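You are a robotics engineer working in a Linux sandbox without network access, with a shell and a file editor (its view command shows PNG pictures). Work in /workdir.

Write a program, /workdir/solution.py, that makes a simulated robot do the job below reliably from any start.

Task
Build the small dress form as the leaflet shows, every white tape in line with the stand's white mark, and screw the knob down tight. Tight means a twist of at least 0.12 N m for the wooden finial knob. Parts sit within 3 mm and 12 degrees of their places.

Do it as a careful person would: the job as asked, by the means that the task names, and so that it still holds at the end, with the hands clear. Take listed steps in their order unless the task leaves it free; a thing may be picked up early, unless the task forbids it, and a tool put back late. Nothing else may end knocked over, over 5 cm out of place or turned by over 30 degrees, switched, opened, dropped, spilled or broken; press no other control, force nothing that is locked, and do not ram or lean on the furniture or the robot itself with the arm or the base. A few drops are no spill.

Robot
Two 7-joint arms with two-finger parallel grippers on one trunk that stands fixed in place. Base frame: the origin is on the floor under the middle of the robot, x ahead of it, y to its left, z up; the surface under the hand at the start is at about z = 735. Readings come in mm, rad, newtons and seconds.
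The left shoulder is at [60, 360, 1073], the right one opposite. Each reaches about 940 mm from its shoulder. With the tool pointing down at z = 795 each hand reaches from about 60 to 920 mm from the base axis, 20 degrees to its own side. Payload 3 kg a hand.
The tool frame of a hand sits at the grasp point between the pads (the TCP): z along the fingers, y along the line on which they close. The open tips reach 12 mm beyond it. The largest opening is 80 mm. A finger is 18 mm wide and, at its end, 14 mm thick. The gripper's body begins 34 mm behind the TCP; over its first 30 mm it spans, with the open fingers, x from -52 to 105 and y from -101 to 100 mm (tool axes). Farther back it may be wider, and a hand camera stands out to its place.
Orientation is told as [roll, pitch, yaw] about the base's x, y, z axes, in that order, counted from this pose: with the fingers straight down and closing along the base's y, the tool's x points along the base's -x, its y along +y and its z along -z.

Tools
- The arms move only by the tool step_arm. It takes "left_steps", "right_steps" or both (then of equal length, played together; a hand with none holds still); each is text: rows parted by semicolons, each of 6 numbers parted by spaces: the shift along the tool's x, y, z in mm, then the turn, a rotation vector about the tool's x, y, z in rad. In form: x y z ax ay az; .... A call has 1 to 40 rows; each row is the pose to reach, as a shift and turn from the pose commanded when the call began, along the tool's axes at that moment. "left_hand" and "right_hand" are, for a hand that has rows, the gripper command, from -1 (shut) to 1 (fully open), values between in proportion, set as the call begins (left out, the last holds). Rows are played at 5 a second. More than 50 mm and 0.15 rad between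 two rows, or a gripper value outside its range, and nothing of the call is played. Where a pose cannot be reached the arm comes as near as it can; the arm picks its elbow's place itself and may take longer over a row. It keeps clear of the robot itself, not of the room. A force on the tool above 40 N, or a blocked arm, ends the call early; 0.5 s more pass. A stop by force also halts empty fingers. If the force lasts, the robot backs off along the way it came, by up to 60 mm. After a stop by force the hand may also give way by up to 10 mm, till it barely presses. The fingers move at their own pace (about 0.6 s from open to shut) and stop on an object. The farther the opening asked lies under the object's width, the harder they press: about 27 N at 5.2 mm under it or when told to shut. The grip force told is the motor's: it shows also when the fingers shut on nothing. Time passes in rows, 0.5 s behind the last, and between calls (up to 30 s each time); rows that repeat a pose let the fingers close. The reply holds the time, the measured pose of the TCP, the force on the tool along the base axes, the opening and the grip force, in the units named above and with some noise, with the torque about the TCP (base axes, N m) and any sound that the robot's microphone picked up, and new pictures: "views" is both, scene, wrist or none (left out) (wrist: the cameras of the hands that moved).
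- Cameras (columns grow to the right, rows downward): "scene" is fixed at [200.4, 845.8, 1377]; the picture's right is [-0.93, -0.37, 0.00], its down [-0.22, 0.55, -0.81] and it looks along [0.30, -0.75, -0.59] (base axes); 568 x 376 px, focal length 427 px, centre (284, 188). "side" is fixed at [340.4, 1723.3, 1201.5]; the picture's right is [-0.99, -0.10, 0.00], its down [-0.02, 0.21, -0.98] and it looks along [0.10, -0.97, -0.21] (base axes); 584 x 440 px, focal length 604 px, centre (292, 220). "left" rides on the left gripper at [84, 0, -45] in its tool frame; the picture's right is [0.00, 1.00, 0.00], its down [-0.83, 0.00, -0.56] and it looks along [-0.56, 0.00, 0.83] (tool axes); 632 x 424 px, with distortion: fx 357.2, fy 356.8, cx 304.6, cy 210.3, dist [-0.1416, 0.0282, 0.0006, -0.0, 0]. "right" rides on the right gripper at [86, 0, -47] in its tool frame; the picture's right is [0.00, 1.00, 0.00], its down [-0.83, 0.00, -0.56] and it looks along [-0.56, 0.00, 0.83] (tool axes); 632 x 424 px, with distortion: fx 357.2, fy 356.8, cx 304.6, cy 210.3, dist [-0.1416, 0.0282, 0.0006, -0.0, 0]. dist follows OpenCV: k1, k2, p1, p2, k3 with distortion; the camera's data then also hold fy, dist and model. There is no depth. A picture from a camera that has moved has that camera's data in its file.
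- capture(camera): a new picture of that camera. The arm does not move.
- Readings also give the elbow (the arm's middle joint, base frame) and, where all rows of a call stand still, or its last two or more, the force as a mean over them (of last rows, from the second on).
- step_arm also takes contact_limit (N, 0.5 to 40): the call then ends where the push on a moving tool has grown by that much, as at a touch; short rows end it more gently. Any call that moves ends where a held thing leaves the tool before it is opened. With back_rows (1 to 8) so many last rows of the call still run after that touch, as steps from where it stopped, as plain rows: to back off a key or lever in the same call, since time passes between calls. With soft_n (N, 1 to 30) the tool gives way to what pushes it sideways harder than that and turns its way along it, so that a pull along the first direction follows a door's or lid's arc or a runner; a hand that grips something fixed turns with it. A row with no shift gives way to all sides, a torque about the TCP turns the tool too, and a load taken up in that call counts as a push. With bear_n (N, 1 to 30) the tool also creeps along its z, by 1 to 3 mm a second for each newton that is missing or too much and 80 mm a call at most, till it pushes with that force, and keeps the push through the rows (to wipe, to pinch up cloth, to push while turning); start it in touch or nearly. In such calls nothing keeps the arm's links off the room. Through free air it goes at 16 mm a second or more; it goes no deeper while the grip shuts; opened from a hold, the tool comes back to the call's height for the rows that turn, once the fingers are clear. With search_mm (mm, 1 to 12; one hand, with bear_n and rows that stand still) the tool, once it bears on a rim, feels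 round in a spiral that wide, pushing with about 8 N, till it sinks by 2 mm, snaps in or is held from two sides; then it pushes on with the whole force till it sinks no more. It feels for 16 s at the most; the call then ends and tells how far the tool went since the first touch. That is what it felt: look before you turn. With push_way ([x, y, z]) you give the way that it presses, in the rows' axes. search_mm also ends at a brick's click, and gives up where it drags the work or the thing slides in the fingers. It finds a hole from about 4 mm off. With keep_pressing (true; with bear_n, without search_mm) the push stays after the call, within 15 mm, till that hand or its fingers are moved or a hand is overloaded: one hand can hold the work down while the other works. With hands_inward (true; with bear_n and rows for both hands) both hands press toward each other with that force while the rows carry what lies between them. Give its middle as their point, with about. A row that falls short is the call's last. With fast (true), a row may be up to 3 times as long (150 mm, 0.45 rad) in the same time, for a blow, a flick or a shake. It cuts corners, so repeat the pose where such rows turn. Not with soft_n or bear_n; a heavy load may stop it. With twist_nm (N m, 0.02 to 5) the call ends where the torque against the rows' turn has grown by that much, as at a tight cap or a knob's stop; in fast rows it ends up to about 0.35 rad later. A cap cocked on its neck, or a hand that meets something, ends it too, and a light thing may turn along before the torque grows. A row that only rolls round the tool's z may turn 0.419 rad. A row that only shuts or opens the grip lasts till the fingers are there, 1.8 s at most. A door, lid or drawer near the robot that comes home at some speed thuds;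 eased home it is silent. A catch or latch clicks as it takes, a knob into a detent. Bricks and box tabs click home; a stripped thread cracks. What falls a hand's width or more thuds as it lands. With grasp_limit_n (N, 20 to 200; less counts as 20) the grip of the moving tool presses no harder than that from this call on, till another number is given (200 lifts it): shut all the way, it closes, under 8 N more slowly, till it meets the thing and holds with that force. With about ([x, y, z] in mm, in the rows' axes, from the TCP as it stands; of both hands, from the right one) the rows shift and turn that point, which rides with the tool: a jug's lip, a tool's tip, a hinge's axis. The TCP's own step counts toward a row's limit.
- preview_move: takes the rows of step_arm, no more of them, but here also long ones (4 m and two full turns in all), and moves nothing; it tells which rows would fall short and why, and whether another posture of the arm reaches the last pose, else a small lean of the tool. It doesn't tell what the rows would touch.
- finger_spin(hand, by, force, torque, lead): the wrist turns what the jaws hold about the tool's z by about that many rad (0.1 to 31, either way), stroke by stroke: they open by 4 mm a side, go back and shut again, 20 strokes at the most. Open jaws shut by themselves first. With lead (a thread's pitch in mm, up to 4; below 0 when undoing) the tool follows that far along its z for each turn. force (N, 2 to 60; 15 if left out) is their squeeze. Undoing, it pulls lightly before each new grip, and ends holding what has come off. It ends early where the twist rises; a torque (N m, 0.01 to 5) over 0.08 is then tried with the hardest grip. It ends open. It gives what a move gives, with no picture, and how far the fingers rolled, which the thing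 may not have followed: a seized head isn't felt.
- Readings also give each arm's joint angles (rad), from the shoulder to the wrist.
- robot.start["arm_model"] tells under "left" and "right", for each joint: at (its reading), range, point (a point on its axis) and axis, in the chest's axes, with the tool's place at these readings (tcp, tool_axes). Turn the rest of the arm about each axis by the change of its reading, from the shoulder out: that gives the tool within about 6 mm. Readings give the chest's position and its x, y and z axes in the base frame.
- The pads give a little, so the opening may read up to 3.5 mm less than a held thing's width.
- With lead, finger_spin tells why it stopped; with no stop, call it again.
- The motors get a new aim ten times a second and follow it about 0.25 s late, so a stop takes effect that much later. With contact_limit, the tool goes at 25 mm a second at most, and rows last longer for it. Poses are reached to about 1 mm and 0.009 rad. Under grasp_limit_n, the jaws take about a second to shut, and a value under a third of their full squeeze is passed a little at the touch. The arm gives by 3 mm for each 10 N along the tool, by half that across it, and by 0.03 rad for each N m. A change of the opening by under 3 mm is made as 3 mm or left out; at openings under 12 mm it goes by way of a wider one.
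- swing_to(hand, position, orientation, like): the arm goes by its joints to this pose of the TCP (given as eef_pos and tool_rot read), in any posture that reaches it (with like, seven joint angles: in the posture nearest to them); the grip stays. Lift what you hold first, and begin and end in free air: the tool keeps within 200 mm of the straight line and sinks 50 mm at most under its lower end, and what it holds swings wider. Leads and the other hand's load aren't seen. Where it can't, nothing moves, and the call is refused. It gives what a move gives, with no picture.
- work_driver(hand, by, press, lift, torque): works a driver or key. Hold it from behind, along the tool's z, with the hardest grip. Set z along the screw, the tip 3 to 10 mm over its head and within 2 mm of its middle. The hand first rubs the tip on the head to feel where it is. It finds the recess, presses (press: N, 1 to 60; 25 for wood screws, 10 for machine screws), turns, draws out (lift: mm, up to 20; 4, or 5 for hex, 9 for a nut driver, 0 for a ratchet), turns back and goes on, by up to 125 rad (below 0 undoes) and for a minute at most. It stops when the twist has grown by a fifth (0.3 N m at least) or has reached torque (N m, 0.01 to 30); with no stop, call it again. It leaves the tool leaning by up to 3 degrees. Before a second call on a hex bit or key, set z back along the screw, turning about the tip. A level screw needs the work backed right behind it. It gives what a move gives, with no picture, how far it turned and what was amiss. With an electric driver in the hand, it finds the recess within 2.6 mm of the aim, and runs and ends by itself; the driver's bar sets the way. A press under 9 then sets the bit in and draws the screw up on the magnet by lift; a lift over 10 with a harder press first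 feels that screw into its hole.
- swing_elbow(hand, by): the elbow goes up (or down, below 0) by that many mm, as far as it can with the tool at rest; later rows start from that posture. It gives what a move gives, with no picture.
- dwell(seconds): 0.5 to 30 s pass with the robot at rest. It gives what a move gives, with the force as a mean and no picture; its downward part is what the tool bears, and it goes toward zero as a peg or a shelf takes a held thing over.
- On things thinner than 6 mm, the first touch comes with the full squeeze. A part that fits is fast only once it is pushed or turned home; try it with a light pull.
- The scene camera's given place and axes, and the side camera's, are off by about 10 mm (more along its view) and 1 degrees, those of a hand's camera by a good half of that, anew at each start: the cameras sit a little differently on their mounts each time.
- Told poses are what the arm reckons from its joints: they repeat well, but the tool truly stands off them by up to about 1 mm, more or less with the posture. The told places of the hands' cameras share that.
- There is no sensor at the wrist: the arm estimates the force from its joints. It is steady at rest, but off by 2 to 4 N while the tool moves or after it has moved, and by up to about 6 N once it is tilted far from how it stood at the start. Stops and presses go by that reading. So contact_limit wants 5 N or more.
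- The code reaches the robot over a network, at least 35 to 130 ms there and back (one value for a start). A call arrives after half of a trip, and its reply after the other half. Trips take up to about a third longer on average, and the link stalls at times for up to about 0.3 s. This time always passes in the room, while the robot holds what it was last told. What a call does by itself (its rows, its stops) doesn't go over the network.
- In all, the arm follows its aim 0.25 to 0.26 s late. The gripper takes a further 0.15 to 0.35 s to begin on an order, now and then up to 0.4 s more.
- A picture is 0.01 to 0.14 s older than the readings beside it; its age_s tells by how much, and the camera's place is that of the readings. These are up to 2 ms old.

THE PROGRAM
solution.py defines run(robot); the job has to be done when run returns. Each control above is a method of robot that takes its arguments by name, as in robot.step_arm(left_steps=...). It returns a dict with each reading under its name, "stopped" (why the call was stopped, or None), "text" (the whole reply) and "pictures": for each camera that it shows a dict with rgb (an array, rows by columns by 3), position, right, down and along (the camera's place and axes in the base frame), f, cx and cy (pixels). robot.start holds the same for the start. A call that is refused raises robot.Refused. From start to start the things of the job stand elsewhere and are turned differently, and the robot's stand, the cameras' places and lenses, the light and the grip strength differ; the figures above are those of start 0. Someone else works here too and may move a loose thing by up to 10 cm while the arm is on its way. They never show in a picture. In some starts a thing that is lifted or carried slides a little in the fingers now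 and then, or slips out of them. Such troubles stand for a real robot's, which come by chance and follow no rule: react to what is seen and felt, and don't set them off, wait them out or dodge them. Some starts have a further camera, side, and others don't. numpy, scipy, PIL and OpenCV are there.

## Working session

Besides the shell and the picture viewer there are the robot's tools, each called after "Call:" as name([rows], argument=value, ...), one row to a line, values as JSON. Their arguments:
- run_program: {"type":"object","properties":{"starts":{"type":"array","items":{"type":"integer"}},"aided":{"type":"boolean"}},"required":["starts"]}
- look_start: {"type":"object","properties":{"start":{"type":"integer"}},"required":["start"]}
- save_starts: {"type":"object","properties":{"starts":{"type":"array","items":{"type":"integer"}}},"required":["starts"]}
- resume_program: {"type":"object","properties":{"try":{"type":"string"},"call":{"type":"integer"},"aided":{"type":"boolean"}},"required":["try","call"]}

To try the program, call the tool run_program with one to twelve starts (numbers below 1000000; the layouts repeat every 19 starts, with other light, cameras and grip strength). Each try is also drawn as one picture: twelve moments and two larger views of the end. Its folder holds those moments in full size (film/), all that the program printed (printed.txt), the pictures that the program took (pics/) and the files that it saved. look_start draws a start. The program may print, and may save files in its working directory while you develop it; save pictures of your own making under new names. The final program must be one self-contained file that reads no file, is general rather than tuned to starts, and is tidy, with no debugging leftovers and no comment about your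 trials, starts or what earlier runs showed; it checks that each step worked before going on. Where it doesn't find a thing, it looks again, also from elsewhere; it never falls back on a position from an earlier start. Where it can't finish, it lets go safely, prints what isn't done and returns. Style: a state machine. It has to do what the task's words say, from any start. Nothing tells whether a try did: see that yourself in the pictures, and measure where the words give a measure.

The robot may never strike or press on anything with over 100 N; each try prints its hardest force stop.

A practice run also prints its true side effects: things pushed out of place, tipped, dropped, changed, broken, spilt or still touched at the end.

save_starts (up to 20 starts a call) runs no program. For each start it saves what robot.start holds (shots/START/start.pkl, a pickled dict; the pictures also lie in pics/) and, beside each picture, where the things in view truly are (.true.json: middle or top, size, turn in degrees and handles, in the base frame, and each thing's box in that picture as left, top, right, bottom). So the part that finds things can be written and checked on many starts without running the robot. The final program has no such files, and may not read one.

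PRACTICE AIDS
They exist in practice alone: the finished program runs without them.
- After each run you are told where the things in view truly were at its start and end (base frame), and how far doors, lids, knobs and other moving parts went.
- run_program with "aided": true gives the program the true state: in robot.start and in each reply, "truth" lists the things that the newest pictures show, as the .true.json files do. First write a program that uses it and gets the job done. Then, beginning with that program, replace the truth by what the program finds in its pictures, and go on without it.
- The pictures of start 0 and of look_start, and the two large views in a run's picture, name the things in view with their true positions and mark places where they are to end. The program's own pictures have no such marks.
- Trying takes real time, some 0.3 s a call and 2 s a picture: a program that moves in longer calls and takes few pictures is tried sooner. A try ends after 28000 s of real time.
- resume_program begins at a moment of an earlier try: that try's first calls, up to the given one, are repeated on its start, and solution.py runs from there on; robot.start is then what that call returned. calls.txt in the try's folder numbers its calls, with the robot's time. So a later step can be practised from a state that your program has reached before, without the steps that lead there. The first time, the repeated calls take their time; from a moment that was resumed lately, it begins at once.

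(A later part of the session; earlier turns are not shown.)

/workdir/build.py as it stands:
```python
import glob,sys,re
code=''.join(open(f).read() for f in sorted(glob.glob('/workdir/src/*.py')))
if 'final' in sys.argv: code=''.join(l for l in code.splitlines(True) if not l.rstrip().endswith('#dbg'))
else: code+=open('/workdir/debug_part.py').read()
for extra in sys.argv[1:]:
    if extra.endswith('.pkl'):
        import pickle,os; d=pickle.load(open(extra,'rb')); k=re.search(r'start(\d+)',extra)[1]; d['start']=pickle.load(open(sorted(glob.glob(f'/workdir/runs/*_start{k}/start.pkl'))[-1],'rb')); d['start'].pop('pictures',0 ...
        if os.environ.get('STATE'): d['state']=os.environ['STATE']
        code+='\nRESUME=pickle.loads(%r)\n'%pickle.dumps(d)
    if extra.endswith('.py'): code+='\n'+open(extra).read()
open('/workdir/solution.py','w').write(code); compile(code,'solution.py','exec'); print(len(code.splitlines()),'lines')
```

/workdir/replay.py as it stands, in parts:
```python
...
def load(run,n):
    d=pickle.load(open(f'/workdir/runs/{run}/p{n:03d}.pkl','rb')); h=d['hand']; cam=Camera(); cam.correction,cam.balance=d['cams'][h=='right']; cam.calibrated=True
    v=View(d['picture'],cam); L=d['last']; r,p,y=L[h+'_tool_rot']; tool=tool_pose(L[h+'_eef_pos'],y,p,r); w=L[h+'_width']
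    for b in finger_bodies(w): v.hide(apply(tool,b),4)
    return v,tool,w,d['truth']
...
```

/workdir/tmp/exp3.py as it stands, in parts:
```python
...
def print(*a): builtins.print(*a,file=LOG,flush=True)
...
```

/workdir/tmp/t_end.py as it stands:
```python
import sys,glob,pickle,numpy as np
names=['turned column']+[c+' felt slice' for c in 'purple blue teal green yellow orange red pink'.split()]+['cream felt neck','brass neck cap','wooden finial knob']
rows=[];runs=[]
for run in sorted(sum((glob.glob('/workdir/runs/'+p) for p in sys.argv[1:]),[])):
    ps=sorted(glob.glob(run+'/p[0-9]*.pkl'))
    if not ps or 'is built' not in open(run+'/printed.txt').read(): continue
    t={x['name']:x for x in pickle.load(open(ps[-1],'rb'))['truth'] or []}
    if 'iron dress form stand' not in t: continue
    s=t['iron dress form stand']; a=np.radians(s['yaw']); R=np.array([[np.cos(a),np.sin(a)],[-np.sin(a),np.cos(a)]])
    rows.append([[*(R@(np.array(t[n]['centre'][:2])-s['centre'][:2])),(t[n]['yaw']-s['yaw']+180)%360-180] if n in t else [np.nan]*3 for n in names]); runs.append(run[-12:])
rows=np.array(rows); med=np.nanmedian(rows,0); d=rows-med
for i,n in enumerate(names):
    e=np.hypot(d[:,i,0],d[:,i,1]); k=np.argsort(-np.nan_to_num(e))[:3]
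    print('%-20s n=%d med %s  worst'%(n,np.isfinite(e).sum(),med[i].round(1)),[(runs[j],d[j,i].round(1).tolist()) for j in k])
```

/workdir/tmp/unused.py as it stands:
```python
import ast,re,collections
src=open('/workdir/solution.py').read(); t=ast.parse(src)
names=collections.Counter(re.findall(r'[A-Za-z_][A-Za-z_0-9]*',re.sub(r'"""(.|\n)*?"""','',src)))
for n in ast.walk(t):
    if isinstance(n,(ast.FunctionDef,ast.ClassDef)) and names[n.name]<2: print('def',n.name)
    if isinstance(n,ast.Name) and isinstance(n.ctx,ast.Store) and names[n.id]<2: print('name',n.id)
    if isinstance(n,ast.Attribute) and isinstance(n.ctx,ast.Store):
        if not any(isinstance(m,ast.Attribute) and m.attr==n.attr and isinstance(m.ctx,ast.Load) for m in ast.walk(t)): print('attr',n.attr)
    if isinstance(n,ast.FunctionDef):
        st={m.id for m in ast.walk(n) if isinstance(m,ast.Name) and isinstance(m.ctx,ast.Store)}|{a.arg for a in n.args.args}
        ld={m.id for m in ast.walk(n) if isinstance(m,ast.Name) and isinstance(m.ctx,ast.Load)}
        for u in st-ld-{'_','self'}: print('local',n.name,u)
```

```bash
cd /workdir; for s in 150 151 152; do echo == $s; grep -a "plan .* knob\|seen knob\|between\|width\| ! " runs/056_start$s/log.txt | cut -c1-130; done
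```

```text
== 150
 56  135  124 between 0.91 [-1.8 0.1 0.2 -0.1 0.2 -0.1] k056_greenslice.jpg
 57  138  126 width 48.80 [0.2 -0.7 0.8]
 61  148  134    ! step_arm stopped in row 11 (left hand): the force on the tool changed by as much as was asked; the commanded po
 70  168  150 seen knob [381.1 -78.1 756.5] yaw -3 tilt 0 s0.96 ERR [0.1 -0.1 0.5]  T0 merit 0.96 k070_knob.jpg
 73  171  152 between 0.91 [0.3 -0.0 -0.4 0.2 -0.2 -0.2] k073_knob.jpg
 74  174  155 width 26.30 [-0.6 -0.4 0.8]
103  241  217 plan right knob False 44.91 [523.9 -110.0 754.4 0.0 -23.0 112.5]
106  248  222 seen knob [523.8 -110.1 754.5] yaw 160 tilt 90 s0.71 ERR [-0.2 0.9 -0.5]  T90 merit 0.71 k106_knob.jpg
109  253  225 between 0.58 [0.1 0.1 -0.4 -0.0 -0.0 -0.0] k109_knob.jpg
110  256  226 width 31.80 [-0.8 -0.4 0.7]
114  266  234    ! step_arm stopped in row 13 (right hand): the force on the tool changed by as much as was asked; the commanded p
141  323  283 plan left knob False 38.80 [504.9 -126.3 754.4 0.0 -23.0 -78.5]
144  331  287 seen knob [506.2 -130.0 754.3] yaw 102 tilt 90 s0.98 ERR [0.2 0.0 0.3]  T90 merit 0.98 k144_knob.jpg
147  334  289 between 0.94 [0.3 -0.1 -0.8 -0.0 0.3 0.2] k147_knob.jpg
148  337  292 width 25.90 [0.4 -0.4 0.8]
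152  348  302    ! step_arm stopped in row 13 (left hand): the force on the tool changed by as much as was asked; the commanded po
155  351  305 seen knob [496.8 -93.9 756.5] yaw 50 tilt 0 s1.00 ERR [-0.2 -0.9 0.5]  T0 merit 1.00 k155_knob.jpg
160  363  313 seen knob [497.2 -93.0 756.5] yaw 50 tilt 0 s0.91 ERR [0.2 -0.0 0.5]  T0 merit 0.91 k160_knob.jpg
163  366  315 between 0.92 [0.4 -0.0 -0.4 0.1 -0.1 0.1] k163_knob.jpg
164  370  318 width 25.90 [-0.5 -0.8 0.2]
193  435  379 plan right knob False 38.80 [384.7 -96.6 756.6 0.0 -23.0 -162.8]
196  442  382 seen knob [382.0 -97.5 755.3] yaw 15 tilt 69 s0.69 ERR [-0.0 0.5 0.3]  T90 merit 0.69 k196_knob.jpg
199  446  385 between 0.72 [0.8 0.1 0.1 0.0 -0.1 0.5] k199_knob.jpg
200  449  387 width 26.30 [-0.1 -0.2 0.2]
204  460  399    ! step_arm stopped in row 12 (right hand): the force on the tool changed by as much as was asked; the commanded p
207  464  402 seen knob [529.4 -124.5 756.5] yaw -99 tilt 0 s1.00 ERR [-0.6 0.5 0.5]  T0 merit 1.00 k207_knob.jpg
== 151
 57  137  137 between 0.70 [-0.3 0.1 -0.2 -0.0 -0.5 -0.1] k057_neckcap.jpg
 58  140  139 width 30.70 [0.0 0.4 3.1]
 62  150  150    ! step_arm stopped in row 12 (left hand): the force on the tool changed by as much as was asked; the commanded po
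 70  167  163 seen knob [368.9 -50.9 756.4] yaw -0 tilt 0 s0.94 ERR [-0.1 -0.9 0.4]  T0 merit 0.94 k070_knob.jpg
 73  170  165 between 0.93 [0.0 0.5 -0.3 0.1 -0.2 0.2] k073_knob.jpg
 74  174  168 width 26.00 [1.1 1.0 0.5]
102  237  225 plan right knob False 43.83 [543.4 -282.6 755.3 0.0 -23.0 180.0]
105  245  229 seen knob [544.1 -281.5 755.3] yaw -35 tilt 69 s0.73 ERR [0.1 -0.5 0.3]  T70 merit 0.73 k105_knob.jpg
108  249  232 between 0.62 [0.2 -0.2 0.2 0.1 -0.1 0.0] k108_knob.jpg
109  252  233 width 31.20 [0.7 1.1 0.3]
113  264  242    ! step_arm stopped in row 12 (right hand): the force on the tool changed by as much as was asked; the commanded p
141  322  290 seen knob [578.1 -251.4 756.4] yaw -1 tilt 0 s0.96 ERR [0.1 -0.4 0.4]  T0 merit 0.96 k141_knob.jpg
144  326  293 between 0.90 [0.2 0.1 -0.1 0.1 -0.2 -0.0] k144_knob.jpg
145  329  295 width 26.40 [0.3 -0.2 0.6]
== 152
 52  121  121 seen knob [449.5 -110.5 756.5] yaw 1 tilt 0 s0.87 ERR [0.5 -0.5 0.5]  T0 merit 0.87 k052_knob.jpg
 55  125  124 between 0.75 [-0.3 0.1 -0.3 0.1 -0.1 -0.3] k055_knob.jpg
 56  128  126 width 26.10 [0.0 -0.2 -0.5]
 82  173  172 plan right knob False 44.37 [411.9 -213.0 755.3 -0.0 -23.0 112.5]
 85  192  182 seen knob [413.7 -214.7 755.3] yaw 170 tilt 69 s0.24 ERR [1.7 -1.7 0.3]  T90 merit 0.24 k085_knob.jpg
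107  227  221 plan left knob False 44.92 [410.6 -212.3 755.3 -0.0 -23.0 22.5]
110  248  229 seen knob [410.9 -213.3 755.3] yaw 160 tilt 69 s0.43 ERR [-1.1 -0.3 0.3]  T90 merit 0.43 k110_knob.jpg
113  252  232 between 0.36 [1.0 0.1 0.5 0.1 -0.1 -1.6] k113_knob.jpg
114  255  234 width 32.20 [0.9 -0.8 1.1]
118  266  243    ! step_arm stopped in row 14 (left hand): the force on the tool changed by as much as was asked; the commanded po
142  304  285 plan left knob False 38.80 [598.4 201.4 753.4 0.0 -0.0 -94.8]
145  323  293 seen knob [598.3 200.1 756.3] yaw 94 tilt 146 s0.50 ERR [-0.7 1.1 1.3]  T90 merit 0.50 k145_knob.jpg
148  327  295 between 0.59 [0.0 0.4 -0.2 -0.0 0.1 -0.4] k148_knob.jpg
149  330  297 width 26.50 [-0.7 -1.1 1.2]
153  340  306    ! step_arm stopped in row 12 (left hand): the force on the tool changed by as much as was asked; the commanded po
195  416  397 plan left knob False 38.80 [415.3 -182.5 756.6 0.0 -23.0 -122.0]
198  451  415 seen knob [412.6 -185.5 755.3] yaw 55 tilt 69 s0.66 ERR [-0.4 -0.5 0.3]  T69 merit 0.66 k198_knob.jpg
201  455  417 between 0.57 [1.2 -0.4 -0.1 -0.0 -0.0 -0.5] k201_knob.jpg
202  458  420 width 26.00 [1.5 -1.2 3.7]
206  468  430    ! step_arm stopped in row 13 (left hand): the force on the tool changed by as much as was asked; the commanded po
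209  472  433 seen knob [602.7 204.0 756.5] yaw 152 tilt 0 s0.98 ERR [-0.3 1.0 0.5]  T0 merit 0.98 k209_knob.jpg
214  482  440 seen knob [603.0 203.6 756.5] yaw 153 tilt 0 s0.72 ERR [-0.0 0.6 0.5]  T0 merit 0.72 k214_knob.jpg
217  485  443 between 0.68 [-0.2 -0.2 0.2 -0.0 -0.0 0.1] k217_knob.jpg
218  488  446 width 26.10 [0.4 -0.3 3.1]
244  534  492 plan left knob False 38.80 [596.4 162.0 756.6 0.0 -23.0 -150.9]
247  551  500 seen knob [599.6 164.0 755.3] yaw -149 tilt 69 s0.38 ERR [-0.4 1.0 0.3]  T90 merit 0.38 k247_knob.jpg
250  555  503 between 0.42 [-3.9 -0.0 -0.4 0.0 -0.1 0.4] k250_knob.jpg
251  558  505 width 26.00 [0.2 -1.1 4.0]
255  568  514    ! step_arm stopped in row 12 (left hand): the force on the tool changed by as much as was asked; the commanded po
279  604  553 plan left knob False 38.80 [605.5 149.9 754.3 0.0 14.0 -79.2]
282  623  563 seen knob [605.2 153.7 754.3] yaw -79 tilt 90 s0.92 ERR [0.2 0.7 0.3]  T90 merit 0.92 k282_knob.jpg
285  626  565 between 0.77 [-0.8 -0.0 0.5 -0.0 0.4 -0.1] k285_knob.jpg
286  631  568 width 26.10 [0.5 1.1 4.2]
290  640  578    ! step_arm stopped in row 13 (left hand): the force on the tool changed by as much as was asked; the commanded po
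314  678  615 plan left knob False 38.80 [608.3 146.1 756.5 0.0 14.0 -77.6]
317  698  623 seen knob [608.3 149.7 755.3] yaw -79 tilt 69 s0.54 ERR [0.3 0.7 0.3]  T68 merit 0.54 k317_knob.jpg
320  701  625 between 0.56 [0.0 -0.7 0.4 0.0 0.0 -1.3] k320_knob.jpg
321  705  628 width 26.00 [-0.7 0.1 2.0]
325  716  637    ! step_arm stopped in row 13 (left hand): the force on the tool changed by as much as was asked; the commanded po
```

```bash
cd /workdir; python build.py final; awk 'length>120' solution.py; python tmp/unused.py | grep -v "^def"; grep -n -i "dbg\|note(\|snapshot\|open(\|pickle\|truth\|trial\|start [0-9]" solution.py; python -m pyflakes solution.py 2>/dev/null; cp solution.py tmp/final_v3.py
```

```text
1855 lines
```

Call:
run_program(starts=[1014,1015,1016,1017,1018,1019,1020,1021])

```text
start 1014: the program ran to its end; ended at 759 s after 415 calls; force stops 0; side effects: none; picture: runs/057_start1014/film.png
truly, at the start (base frame, mm): iron dress form stand middle [613.0, -28.0, 869.0], turned -179.0 degrees; turned column middle [423.0, -112.0, 761.0], turned 146.0 degrees; purple felt slice middle [621.0, -318.0, 751.0], turned 101.0 degrees; blue felt slice middle [594.0, 223.0, 751.0], turned -43.0 degrees; teal felt slice middle [463.0, -330.0, 751.0], turned -120.0 degrees; green felt slice middle [643.0, 79.0, 751.0], turned 76.0 degrees; yellow felt slice middle [490.0, -199.0, 751.0], turned 12.0 degrees; orange felt slice middle [461.0, 267.0, 751.0], turned 46.0 degrees; red felt slice middle [424.0, 16.0, 751.0], turned 46.0 degrees; pink felt slice middle [707.0, -221.0, 752.0], turned -164.0 degrees; cream felt neck middle [557.0, -469.0, 749.0], turned 111.0 degrees; brass neck cap middle [404.0, 138.0, 746.0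], turned 106.0 degrees; wooden finial knob middle [501.0, -75.0, 756.0], turned 39.0 degrees; dress form project board middle [582.0, -101.0, 738.0], turned -90.0 degrees
truly, at the end (base frame, mm): iron dress form stand middle [613.0, -28.0, 869.0], turned 176.0 degrees; turned column middle [612.0, -29.0, 779.0], turned 22.0 degrees; purple felt slice middle [612.0, -30.0, 809.0], turned 174.0 degrees; blue felt slice middle [612.0, -30.0, 829.0], turned 176.0 degrees; teal felt slice middle [612.0, -29.0, 849.0], turned 175.0 degrees; green felt slice middle [613.0, -28.0, 869.0], turned 176.0 degrees; yellow felt slice middle [613.0, -25.0, 889.0], turned 175.0 degrees; orange felt slice middle [613.0, -23.0, 909.0], turned 174.0 degrees; red felt slice middle [613.0, -23.0, 929.0], turned 176.0 degrees; pink felt slice middle [613.0, -27.0, 950.0], turned 176.0 degrees; cream felt neck middle [613.0, -28.0, 969.0], turned 86.0 degrees; brass neck cap middle [613.0, -28.0, 982.0], turned 65.0 degrees; wooden finial knob middle [613.0, -28.0, 1003.0], turned -50.0 degrees
column: on the stand
purple slice: on the stand
blue slice: on the stand
teal slice: on the stand
green slice: on the stand
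yellow slice: on the stand
orange slice: on the stand
red slice: on the stand
pink slice: on the stand
neck: on the stand
neck cap: on the stand
knob: on the stand
knob: tight
The dress form is built.

start 1015: the program ran to its end; ended at 1074 s after 568 calls; force stops 0; side effects: none; picture: runs/057_start1015/film.png
truly, at the start (base frame, mm): iron dress form stand middle [464.0, -77.0, 869.0], turned -25.0 degrees; turned column middle [328.0, -164.0, 761.0], turned 102.0 degrees; purple felt slice middle [371.0, -358.0, 751.0], turned -152.0 degrees; blue felt slice middle [505.0, 296.0, 751.0], turned 15.0 degrees; teal felt slice middle [263.0, -210.0, 751.0], turned 96.0 degrees; green felt slice middle [492.0, 54.0, 751.0], turned 156.0 degrees; yellow felt slice middle [451.0, -499.0, 751.0], turned -3.0 degrees; orange felt slice middle [279.0, 74.0, 751.0], turned -46.0 degrees; red felt slice middle [295.0, 240.0, 751.0], turned -33.0 degrees; pink felt slice middle [563.0, -420.0, 752.0], turned 72.0 degrees; cream felt neck middle [579.0, -555.0, 749.0], turned 148.0 degrees; brass neck cap middle [445.0, -239.0, 746.0], turned 27.0 degrees; wooden finial knob middle [425.0, -182.0, 756.0], turned 32.0 degrees; dress form project board middle [436.0, -125.0, 738.0], turned -90.0 degrees; dress form leaflet middle [785.0, -13.0, 868.0], turned -88.0 degrees
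truly, at the end (base frame, mm): iron dress form stand middle [464.0, -77.0, 869.0], turned -25.0 degrees; turned column middle [464.0, -77.0, 779.0], turned 21.0 degrees; purple felt slice middle [464.0, -76.0, 809.0], turned -25.0 degrees; blue felt slice middle [464.0, -76.0, 829.0], turned -25.0 degrees; teal felt slice middle [464.0, -76.0, 849.0], turned -24.0 degrees; green felt slice middle [464.0, -77.0, 869.0], turned -25.0 degrees; yellow felt slice middle [462.0, -80.0, 889.0], turned -25.0 degrees; orange felt slice middle [461.0, -81.0, 909.0], turned -26.0 degrees; red felt slice middle [462.0, -82.0, 929.0], turned -25.0 degrees; pink felt slice middle [463.0, -79.0, 950.0], turned -26.0 degrees; cream felt neck middle [464.0, -77.0, 969.0], turned -177.0 degrees; brass neck cap middle [464.0, -77.0, 982.0], turned -14.0 degrees; wooden finial knob middle [464.0, -77.0, 1003.0], turned -10.0 degrees
green slice: it was set aside to be taken anew
column: on the stand
purple slice: it isn't where it was
purple slice: a finger touched something on the way down
purple slice: a finger touched something on the way down
purple slice: a finger touched something on the way down
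purple slice: on the stand
blue slice: on the stand
teal slice: on the stand
green slice: on the stand
yellow slice: on the stand
orange slice: on the stand
red slice: on the stand
pink slice: on the stand
neck: on the stand
neck cap: on the stand
knob: on the stand
knob: tight
The dress form is built.

start 1016: the program ran to its end; ended at 902 s after 483 calls; force stops 0; side effects: none; picture: runs/057_start1016/film.png
truly, at the start (base frame, mm): iron dress form stand middle [470.0, 40.0, 869.0], turned -90.0 degrees; turned column middle [304.0, -15.0, 761.0], turned -158.0 degrees; purple felt slice middle [475.0, -188.0, 751.0], turned 64.0 degrees; blue felt slice middle [472.0, 401.0, 751.0], turned -74.0 degrees; teal felt slice middle [337.0, -323.0, 751.0], turned -33.0 degrees; green felt slice middle [543.0, 172.0, 751.0], turned -125.0 degrees; yellow felt slice middle [283.0, -224.0, 751.0], turned -134.0 degrees; orange felt slice middle [306.0, 258.0, 751.0], turned 84.0 degrees; red felt slice middle [303.0, 406.0, 751.0], turned -21.0 degrees; pink felt slice middle [595.0, -173.0, 752.0], turned -33.0 degrees; cream felt neck middle [299.0, 56.0, 749.0], turned -134.0 degrees; brass neck cap middle [388.0, 204.0, 746.0], turned 77.0 degrees; wooden finial knob middle [283.0, 109.0, 756.0], turned 127.0 degrees; dress form leaflet middle [723.0, 137.0, 868.0], turned -90.0 degrees
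truly, at the end (base frame, mm): iron dress form stand middle [469.0, 39.0, 869.0], turned -91.0 degrees; turned column middle [470.0, 40.0, 779.0], turned -10.0 degrees; purple felt slice middle [471.0, 39.0, 809.0], turned -91.0 degrees; blue felt slice middle [471.0, 39.0, 829.0], turned -91.0 degrees; teal felt slice middle [471.0, 39.0, 849.0], turned -92.0 degrees; green felt slice middle [469.0, 39.0, 869.0], turned -90.0 degrees; yellow felt slice middle [466.0, 39.0, 889.0], turned -92.0 degrees; orange felt slice middle [464.0, 40.0, 909.0], turned -92.0 degrees; red felt slice middle [464.0, 40.0, 929.0], turned -91.0 degrees; pink felt slice middle [468.0, 39.0, 950.0], turned -92.0 degrees; cream felt neck middle [469.0, 39.0, 969.0], turned -151.0 degrees; brass neck cap middle [469.0, 39.0, 982.0], turned 144.0 degrees; wooden finial knob middle [469.0, 39.0, 1003.0], turned -133.0 degrees
teal slice: it was set aside to be taken anew
green slice: it was set aside to be taken anew
red slice: it was set aside to be taken anew
pink slice: it was set aside to be taken anew
column: on the stand
purple slice: on the stand
blue slice: on the stand
teal slice: on the stand
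green slice: on the stand
yellow slice: on the stand
orange slice: on the stand
red slice: on the stand
pink slice: it was set aside to be taken anew
pink slice: on the stand
neck: on the stand
neck cap: on the stand
knob: on the stand
knob: tight
The dress form is built.

start 1017: the program ran to its end; ended at 879 s after 467 calls; force stops 0; side effects: none; picture: runs/057_start1017/film.png
truly, at the start (base frame, mm): iron dress form stand middle [578.0, -181.0, 869.0], turned 167.0 degrees; turned column middle [415.0, -301.0, 761.0], turned 51.0 degrees; purple felt slice middle [536.0, -653.0, 751.0], turned 175.0 degrees; blue felt slice middle [411.0, -200.0, 751.0], turned -76.0 degrees; teal felt slice middle [488.0, -374.0, 751.0], turned -9.0 degrees; green felt slice middle [727.0, -172.0, 751.0], turned -113.0 degrees; yellow felt slice middle [424.0, -736.0, 751.0], turned 157.0 degrees; orange felt slice middle [622.0, 92.0, 751.0], turned 171.0 degrees; red felt slice middle [485.0, 111.0, 751.0], turned 119.0 degrees; pink felt slice middle [739.0, -547.0, 752.0], turned -148.0 degrees; cream felt neck middle [606.0, -750.0, 749.0], turned -126.0 degrees; brass neck cap middle [447.0, -90.0, 746.0], turned -49.0 degrees; wooden finial knob middle [486.0, -32.0, 756.0], turned -78.0 degrees; dress form project board middle [573.0, -315.0, 738.0], turned -90.0 degrees
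truly, at the end (base frame, mm): iron dress form stand middle [577.0, -180.0, 869.0], turned 162.0 degrees; turned column middle [577.0, -181.0, 779.0], turned 48.0 degrees; purple felt slice middle [576.0, -182.0, 809.0], turned 163.0 degrees; blue felt slice middle [576.0, -182.0, 829.0], turned 163.0 degrees; teal felt slice middle [576.0, -181.0, 849.0], turned 164.0 degrees; green felt slice middle [577.0, -180.0, 869.0], turned 163.0 degrees; yellow felt slice middle [578.0, -177.0, 889.0], turned 164.0 degrees; orange felt slice middle [578.0, -176.0, 909.0], turned 164.0 degrees; red felt slice middle [578.0, -176.0, 929.0], turned 164.0 degrees; pink felt slice middle [577.0, -179.0, 950.0], turned 164.0 degrees; cream felt neck middle [577.0, -180.0, 969.0], turned -147.0 degrees; brass neck cap middle [577.0, -181.0, 982.0], turned 24.0 degrees; wooden finial knob middle [577.0, -180.0, 1003.0], turned 170.0 degrees
green slice: it was set aside to be taken anew
column: on the stand
purple slice: on the stand
blue slice: it isn't where it was
blue slice: it was set aside to be taken anew
blue slice: on the stand
teal slice: on the stand
green slice: on the stand
yellow slice: on the stand
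orange slice: on the stand
red slice: on the stand
pink slice: on the stand
neck: on the stand
neck cap: on the stand
knob: on the stand
knob: tight
The dress form is built.

start 1018: the program ran to its end; ended at 739 s after 409 calls; force stops 0; side effects: none; picture: runs/057_start1018/film.png
truly, at the start (base frame, mm): iron dress form stand middle [503.0, -22.0, 869.0], turned 114.0 degrees; turned column middle [316.0, 175.0, 761.0], turned -61.0 degrees; purple felt slice middle [443.0, -285.0, 751.0], turned -88.0 degrees; blue felt slice middle [554.0, 390.0, 751.0], turned 5.0 degrees; teal felt slice middle [370.0, 57.0, 751.0], turned 110.0 degrees; green felt slice middle [561.0, 206.0, 751.0], turned -60.0 degrees; yellow felt slice middle [330.0, -369.0, 751.0], turned 5.0 degrees; orange felt slice middle [430.0, 151.0, 751.0], turned -166.0 degrees; red felt slice middle [407.0, 306.0, 751.0], turned 172.0 degrees; pink felt slice middle [656.0, -85.0, 752.0], turned 147.0 degrees; cream felt neck middle [287.0, -134.0, 746.0], turned -104.0 degrees; brass neck cap middle [505.0, 290.0, 746.0], turned -120.0 degrees; wooden finial knob middle [515.0, -188.0, 756.0], turned -52.0 degrees; dress form leaflet middle [844.0, 204.0, 868.0], turned -82.0 degrees; dress form project board middle [480.0, -34.0, 738.0], turned -91.0 degrees
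truly, at the end (base frame, mm): iron dress form stand middle [503.0, -23.0, 869.0], turned 112.0 degrees; turned column middle [503.0, -23.0, 779.0], turned 18.0 degrees; purple felt slice middle [502.0, -23.0, 809.0], turned 114.0 degrees; blue felt slice middle [501.0, -23.0, 829.0], turned 113.0 degrees; teal felt slice middle [502.0, -23.0, 849.0], turned 113.0 degrees; green felt slice middle [503.0, -22.0, 869.0], turned 113.0 degrees; yellow felt slice middle [506.0, -21.0, 889.0], turned 113.0 degrees; orange felt slice middle [508.0, -21.0, 909.0], turned 115.0 degrees; red felt slice middle [508.0, -21.0, 929.0], turned 113.0 degrees; pink felt slice middle [505.0, -23.0, 950.0], turned 113.0 degrees; cream felt neck middle [503.0, -23.0, 968.0], turned -93.0 degrees; brass neck cap middle [503.0, -23.0, 982.0], turned 118.0 degrees; wooden finial knob middle [503.0, -23.0, 1003.0], turned 70.0 degrees
column: on the stand
purple slice: on the stand
blue slice: on the stand
teal slice: on the stand
green slice: on the stand
yellow slice: on the stand
orange slice: on the stand
red slice: on the stand
pink slice: on the stand
neck: on the stand
neck cap: on the stand
knob: on the stand
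knob: tight
The dress form is built.

start 1019: the program ran to its end; ended at 737 s after 399 calls; force stops 0; side effects: none; picture: runs/057_start1019/film.png
truly, at the start (base frame, mm): iron dress form stand middle [484.0, 86.0, 869.0], turned -178.0 degrees; turned column middle [468.0, -38.0, 761.0], turned 72.0 degrees; purple felt slice middle [511.0, -124.0, 751.0], turned -65.0 degrees; blue felt slice middle [458.0, 470.0, 751.0], turned 93.0 degrees; teal felt slice middle [373.0, -141.0, 751.0], turned 57.0 degrees; green felt slice middle [624.0, 15.0, 751.0], turned -49.0 degrees; yellow felt slice middle [347.0, -243.0, 751.0], turned -147.0 degrees; orange felt slice middle [421.0, 360.0, 751.0], turned -11.0 degrees; red felt slice middle [327.0, 112.0, 751.0], turned -9.0 degrees; pink felt slice middle [612.0, -242.0, 752.0], turned -83.0 degrees; cream felt neck middle [487.0, -303.0, 749.0], turned 166.0 degrees; brass neck cap middle [340.0, 212.0, 746.0], turned 167.0 degrees; wooden finial knob middle [458.0, 204.0, 756.0], turned -24.0 degrees; dress form project board middle [477.0, 52.0, 738.0], turned -90.0 degrees; dress form leaflet middle [853.0, 203.0, 868.0], turned -73.0 degrees
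truly, at the end (base frame, mm): iron dress form stand middle [484.0, 85.0, 869.0], turned 179.0 degrees; turned column middle [484.0, 84.0, 779.0], turned 59.0 degrees; purple felt slice middle [484.0, 83.0, 809.0], turned 180.0 degrees; blue felt slice middle [484.0, 83.0, 829.0], turned 180.0 degrees; teal felt slice middle [484.0, 84.0, 849.0], turned 179.0 degrees; green felt slice middle [484.0, 85.0, 869.0], turned 179.0 degrees; yellow felt slice middle [484.0, 88.0, 889.0], turned 180.0 degrees; orange felt slice middle [484.0, 90.0, 909.0], turned -179.0 degrees; red felt slice middle [484.0, 89.0, 929.0], turned 179.0 degrees; pink felt slice middle [484.0, 86.0, 950.0], turned 180.0 degrees; cream felt neck middle [484.0, 85.0, 968.0], turned 60.0 degrees; brass neck cap middle [484.0, 85.0, 982.0], turned -163.0 degrees; wooden finial knob middle [484.0, 85.0, 1003.0], turned 101.0 degrees
column: on the stand
purple slice: on the stand
blue slice: on the stand
teal slice: on the stand
green slice: on the stand
yellow slice: on the stand
orange slice: on the stand
red slice: on the stand
pink slice: on the stand
neck: on the stand
neck cap: on the stand
knob: on the stand
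knob: tight
The dress form is built.

start 1020: the program ran to its end; ended at 812 s after 426 calls; force stops 0; side effects: none; picture: runs/057_start1020/film.png
truly, at the start (base frame, mm): iron dress form stand middle [504.0, -40.0, 869.0], turned -141.0 degrees; turned column middle [364.0, 126.0, 761.0], turned 77.0 degrees; purple felt slice middle [324.0, -349.0, 751.0], turned -54.0 degrees; blue felt slice middle [483.0, 357.0, 751.0], turned -149.0 degrees; teal felt slice middle [383.0, -250.0, 751.0], turned -173.0 degrees; green felt slice middle [607.0, 225.0, 751.0], turned 145.0 degrees; yellow felt slice middle [409.0, -483.0, 751.0], turned 138.0 degrees; orange felt slice middle [338.0, 349.0, 751.0], turned -122.0 degrees; red felt slice middle [325.0, 35.0, 751.0], turned 5.0 degrees; pink felt slice middle [650.0, -337.0, 752.0], turned 65.0 degrees; cream felt neck middle [500.0, -228.0, 749.0], turned -105.0 degrees; brass neck cap middle [570.0, 333.0, 746.0], turned 0.0 degrees; wooden finial knob middle [399.0, 193.0, 756.0], turned -128.0 degrees; dress form leaflet middle [793.0, 136.0, 868.0], turned -84.0 degrees; dress form project board middle [475.0, -60.0, 738.0], turned -90.0 degrees
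truly, at the end (base frame, mm): iron dress form stand middle [504.0, -40.0, 869.0], turned -143.0 degrees; turned column middle [503.0, -40.0, 779.0], turned 94.0 degrees; purple felt slice middle [504.0, -41.0, 809.0], turned -142.0 degrees; blue felt slice middle [504.0, -41.0, 829.0], turned -142.0 degrees; teal felt slice middle [504.0, -41.0, 849.0], turned -142.0 degrees; green felt slice middle [503.0, -39.0, 869.0], turned -142.0 degrees; yellow felt slice middle [502.0, -37.0, 889.0], turned -144.0 degrees; orange felt slice middle [500.0, -36.0, 909.0], turned -142.0 degrees; red felt slice middle [500.0, -36.0, 929.0], turned -142.0 degrees; pink felt slice middle [502.0, -39.0, 950.0], turned -143.0 degrees; cream felt neck middle [503.0, -40.0, 969.0], turned 36.0 degrees; brass neck cap middle [504.0, -40.0, 982.0], turned -93.0 degrees; wooden finial knob middle [504.0, -40.0, 1003.0], turned 173.0 degrees
green slice: it isn't where it was
column: on the stand
purple slice: on the stand
blue slice: on the stand
teal slice: on the stand
green slice: on the stand
yellow slice: on the stand
orange slice: on the stand
red slice: on the stand
pink slice: on the stand
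neck: on the stand
neck cap: on the stand
knob: on the stand
knob: tight
The dress form is built.

start 1021: the program ran to its end; ended at 892 s after 485 calls; force stops 0; side effects: none; picture: runs/057_start1021/film.png
truly, at the start (base frame, mm): iron dress form stand middle [572.0, -145.0, 869.0], turned 93.0 degrees; turned column middle [360.0, 32.0, 761.0], turned -106.0 degrees; purple felt slice middle [426.0, -264.0, 751.0], turned 170.0 degrees; blue felt slice middle [629.0, 394.0, 751.0], turned 33.0 degrees; teal felt slice middle [419.0, -160.0, 751.0], turned 159.0 degrees; green felt slice middle [667.0, 45.0, 751.0], turned -166.0 degrees; yellow felt slice middle [634.0, -395.0, 751.0], turned 127.0 degrees; orange felt slice middle [499.0, -23.0, 751.0], turned -115.0 degrees; red felt slice middle [545.0, 256.0, 751.0], turned 130.0 degrees; pink felt slice middle [712.0, -168.0, 751.0], turned 127.0 degrees; cream felt neck middle [546.0, 85.0, 749.0], turned 18.0 degrees; brass neck cap middle [440.0, 213.0, 746.0], turned 6.0 degrees; wooden finial knob middle [391.0, 209.0, 756.0], turned 140.0 degrees; dress form leaflet middle [844.0, 113.0, 868.0], turned -88.0 degrees; dress form project board middle [525.0, -10.0, 738.0], turned -90.0 degrees
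truly, at the end (base frame, mm): iron dress form stand middle [571.0, -145.0, 869.0], turned 88.0 degrees; turned column middle [571.0, -145.0, 779.0], turned -100.0 degrees; purple felt slice middle [569.0, -145.0, 809.0], turned 88.0 degrees; blue felt slice middle [570.0, -145.0, 829.0], turned 88.0 degrees; teal felt slice middle [570.0, -145.0, 849.0], turned 88.0 degrees; green felt slice middle [572.0, -145.0, 869.0], turned 89.0 degrees; yellow felt slice middle [575.0, -145.0, 889.0], turned 90.0 degrees; orange felt slice middle [576.0, -145.0, 909.0], turned 90.0 degrees; red felt slice middle [576.0, -145.0, 929.0], turned 89.0 degrees; pink felt slice middle [573.0, -145.0, 950.0], turned 90.0 degrees; cream felt neck middle [572.0, -145.0, 968.0], turned -93.0 degrees; brass neck cap middle [571.0, -145.0, 982.0], turned -121.0 degrees; wooden finial knob middle [571.0, -145.0, 1003.0], turned -34.0 degrees
green slice: it was set aside to be taken anew
pink slice: it was set aside to be taken anew
column: on the stand
purple slice: it isn't where it was
purple slice: on the stand
blue slice: on the stand
teal slice: on the stand
green slice: on the stand
yellow slice: on the stand
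orange slice: on the stand
red slice: on the stand
pink slice: on the stand
neck: on the stand
neck cap: on the stand
knob: on the stand
knob: tight
The dress form is built.
```

```bash
cd /workdir; python tmp/t_end.py '057*' | cut -c1-200; ls runs/057_start1015 runs/057_start1015/pics | head -30; ls runs/057_start1015/pics | wc -l; sed -n 80,215p runs/057_start1015/calls.txt | awk '{printf "%s:%s:%s ", $1,$2,substr($4,1,4)} END{print ""}'
```

```text
runs/057_start1015:
calls.txt
film
film.png
pics
printed.txt
solution.py

runs/057_start1015/pics:
000_left.json
000_left.png
000_right.json
000_right.png
000_scene.json
000_scene.png
000_side.json
000_side.png
006_left.json
006_left.png
009_left.json
009_left.png
011_left.json
011_left.png
014_left.json
014_left.png
018_right.json
018_right.png
020_right.json
020_right.png
022_right.json
326
80:176.1:capt 81:178.1:step 82:179.2:step 83:179.3:capt 84:182.0:swin 85:184.9:swin 86:187.0:step 87:187.1:capt 88:189.3:step 89:190.8:step 90:192.4:step 91:195.1:swin 92:199.0:swin 93:199.0:capt 94:201.5:swin 95:201.6:capt 96:203.0:swin 97:203.1:capt 98:205.2:swin 99:205.2:capt 100:208.7:swin 101:212.5:swin 102:212.5:capt 103:214.9:swin 104:215.0:capt 105:216.5:swin 106:216.6:capt 107:218.6:swin 108:218.7:capt 109:222.0:swin 110:231.2:swin 111:236.6:swin 112:238.8:step 113:238.8:capt 114:239.8:step 115:241.7:step 116:244.0:step 117:245.2:step 118:246.8:step 119:248.9:swin 120:252.8:swin 121:252.9:capt 122:255.3:swin 123:255.4:capt 124:257.0:swin 125:257.1:capt 126:259.1:swin 127:259.2:capt 128:262.6:swin 129:266.5:swin 130:266.5:capt 131:269.0:swin 132:269.0:capt 133:270.6:swin 134:270.8:capt 135:272.9:swin 136:272.9:capt 137:276.3:swin 138:286.1:swin 139:291.5:swin 140:293.6:step 141:293.7:capt 142:294.9:step 143:296.8:step 144:299.1:step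 145:300.3:step 146:301.7:step 147:303.9:swin 148:307.7:swin 149:307.8:capt 150:310.2:swin 151:310.3:capt 152:311.8:swin 153:311.9:capt 154:313.9:swin 155:314.0:capt 156:317.4:swin 157:321.2:swin 158:321.3:capt 159:323.7:swin 160:323.8:capt 161:325.3:swin 162:325.4:capt 163:327.4:swin 164:327.5:capt 165:330.8:swin 166:339.8:swin 167:342.9:swin 168:343.0:capt 169:345.1:swin 170:345.1:capt 171:347.1:swin 172:347.1:capt 173:349.0:swin 174:349.1:capt 175:352.4:swin 176:355.0:swin 177:355.1:capt 178:357.1:swin 179:357.1:capt 180:359.6:swin 181:359.7:capt 182:362.0:swin 183:362.0:capt 184:364.7:swin 185:388.0:swin 186:390.1:step 187:390.2:capt 188:391.2:step 189:393.1:step 190:395.4:step 191:396.6:step 192:398.2:step 193:400.4:swin 194:404.3:swin 195:404.4:capt 196:406.8:swin 197:406.9:capt 198:408.3:swin 199:408.4:capt 200:410.5:swin 201:410.5:capt 202:414.0:swin 203:417.9:swin 204:418.0:capt 205:421.2:swin 206:421.2:capt 207:422.9:swin 208:422.9:capt 209:425.0:swin 210:425.1:capt 211:428.4:swin 212:437.6:swin 213:440.7:swin 214:440.8:capt 215:442.9:swin 
numpy/lib/_nanfunctions_impl.py:1214: RuntimeWarning: Mean of empty slice
  return np.nanmean(a, axis, out=out, keepdims=keepdims)
Traceback (most recent call last):
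  File "/workdir/tmp/t_end.py", line 13, in <module>
    e=np.hypot(d[:,i,0],d[:,i,1]); k=np.argsort(-np.nan_to_num(e))[:3]
               ~^^^^^^^
IndexError: too many indices for array: array is 1-dimensional, but 3 were indexed
```

View /workdir/runs/057_start1015/film.png

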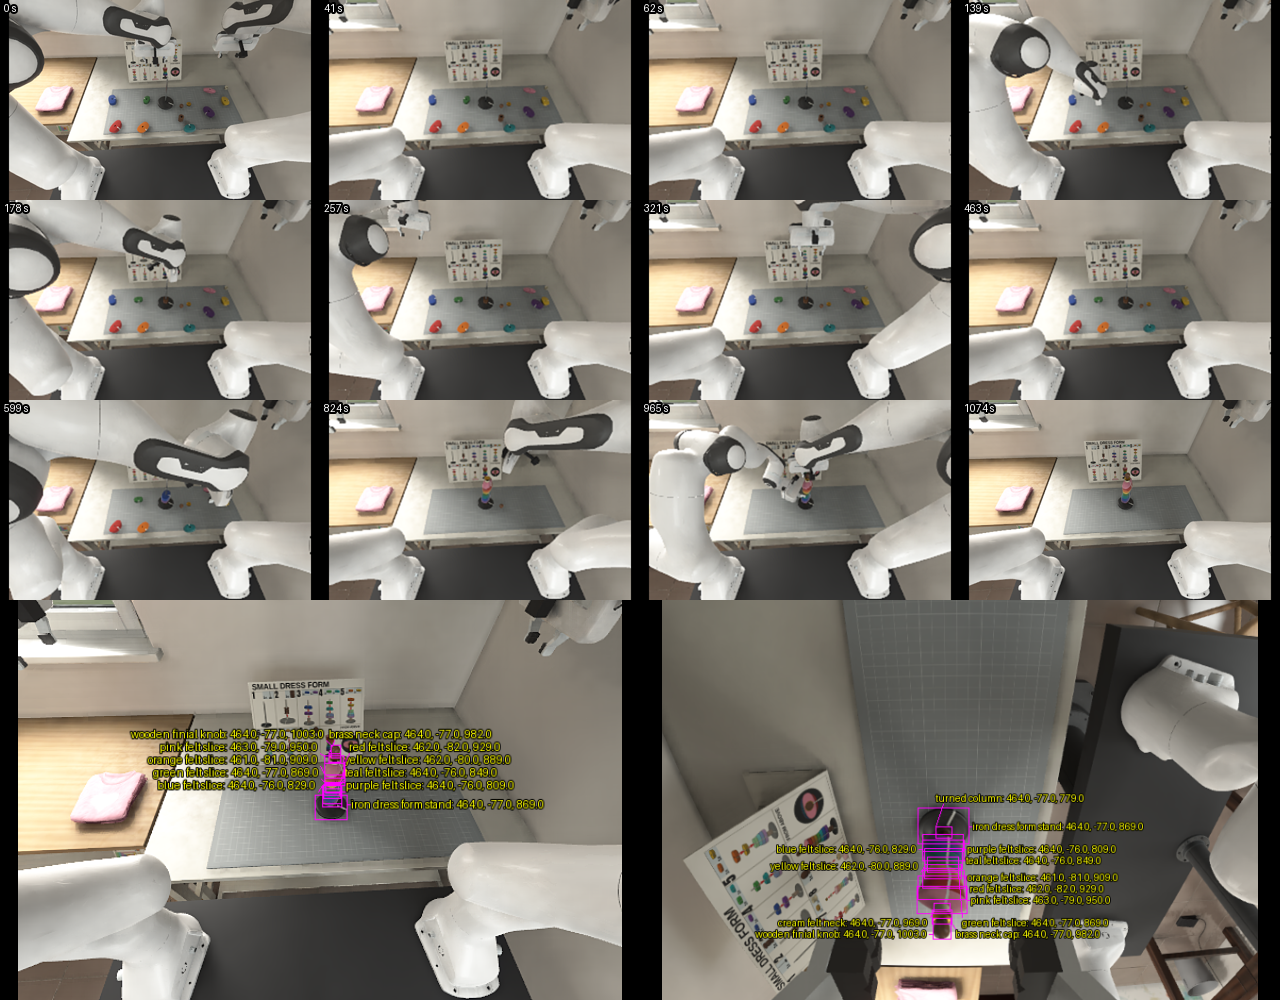

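```bash
cd /workdir/runs/057_start1015; grep -n "capture" calls.txt | awk '{print $1}' | cut -d: -f2 | tr '\n' ' ' | cut -c1-600; echo; sed -n 215,262p calls.txt | awk '{printf "%s:%s:%s ", $1,$2,substr($4,1,4)} END{print ""}'; ls pics | grep png | tr '\n' ' ' | cut -c1-1500
```

```text
5 7 9 11 14 16 18 20 26 30 34 39 43 47 52 55 63 64 69 72 77 80 83 87 93 95 97 99 102 104 106 108 113 121 123 125 127 130 132 134 136 141 149 151 153 155 158 160 162 164 168 170 172 174 177 179 181 183 187 195 197 199 201 204 206 208 210 214 216 218 220 223 225 227 229 233 235 237 240 242 244 246 251 254 259 262 264 266 267 271 274 279 282 284 286 287 291 294 299 302 304 306 307 311 314 319 322 324 326 327 331 334 339 342 344 346 347 351 354 359 362 364 366 367 371 374 379 382 384 386 387 391 394 399 402 404 406 407 411 414 419 422 425 429 432 437 440 443 447 450 455 458 461 466 473 475 514 516

215:442.9:swin 216:442.9:capt 217:444.9:swin 218:445.0:capt 219:446.8:swin 220:446.9:capt 221:450.3:swin 222:452.9:swin 223:452.9:capt 224:454.9:swin 225:455.0:capt 226:457.5:swin 227:457.5:capt 228:459.8:swin 229:459.9:capt 230:462.6:swin 231:482.3:swin 232:486.7:swin 233:486.7:capt 234:489.1:swin 235:489.2:capt 236:491.7:swin 237:491.8:capt 238:495.8:swin 239:499.5:swin 240:499.6:capt 241:501.9:swin 242:502.0:capt 243:503.7:swin 244:503.7:capt 245:505.4:swin 246:505.5:capt 247:508.9:swin 248:537.0:swin 249:542.5:swin 250:544.7:step 251:544.7:capt 252:545.7:step 253:548.1:step 254:548.1:capt 255:550.9:step 256:553.3:step 257:555.6:swin 258:556.8:step 259:556.8:capt 260:558.0:step 261:560.6:step 262:560.6:capt 
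000_left.png 000_right.png 000_scene.png 000_side.png 006_left.png 009_left.png 011_left.png 014_left.png 018_right.png 020_right.png 022_right.png 025_right.png 033_left.png 038_left.png 043_left.png 050_right.png 055_right.png 060_right.png 066_left.png 069_left.png 079_left.png 080_left.png 087_left.png 090_left.png 096_left.png 099_left.png 103_left.png 107_right.png 114_left.png 117_left.png 119_left.png 121_left.png 125_right.png 127_right.png 129_right.png 131_right.png 137_right.png 146_left.png 148_left.png 151_left.png 153_left.png 156_right.png 158_right.png 161_right.png 163_right.png 169_right.png 178_left.png 180_left.png 182_left.png 184_left.png 188_right.png 190_right.png 192_right.png 194_right.png 199_left.png 201_left.png 203_left.png 205_left.png 208_right.png 210_right.png 213_right.png 215_right.png 220_right.png 228_left.png 230_left.png 232_left.png 235_left.png 238_right.png 240_right.png 242_right.png 244_right.png 249_left.png 251_left.png 253_left.png 255_left.png 258_right.png 260_right.png 262_right.png 264_right.png 269_left.png 272_left.png 274_left.png 277_right.png 279_right.png 281_right.png 283_right.png 289_right.png 292_right.png 297_right.png 300_right.png 302_right.png 304_right.png 305_right.png 310_left.png 313_left.png 318_left.png 321_left.png 323_left.png 325_left.png 326_left.png 331_left.png 334_left.png 339_left.png 342_left.png 344_left.png 346_left.png 347_left.png 351_left.png 355_left.png 360_left.png 363_left.png 365_left.
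```

```bash
cd /workdir/runs/057_start1015; python -c "
from PIL import Image
fs=['107','137','169','220','289','292']
o=Image.new('RGB',(632*3,424*2))
for k,f in enumerate(fs): o.paste(Image.open('pics/%s_right.png'%f).rotate(180),((k%3)*632,(k//3)*424))
o.save('/workdir/tmp/v.png')"; for f in 107 137 169 220 289 292; do python -c "
import json; d=json.load(open('pics/${f}_right.json')); print([round(x) for x in d['position']],[round(x,2) for x in d['along']])"; done
```

```text
[311, -389, 883] [0.3, 0.16, -0.94]
[378, -477, 883] [0.26, 0.23, -0.94]
[378, -480, 884] [0.26, 0.22, -0.94]
[378, -478, 883] [0.26, 0.23, -0.94]
[379, -478, 883] [0.26, 0.23, -0.94]
[379, -477, 824] [0.26, 0.21, -0.94]
```

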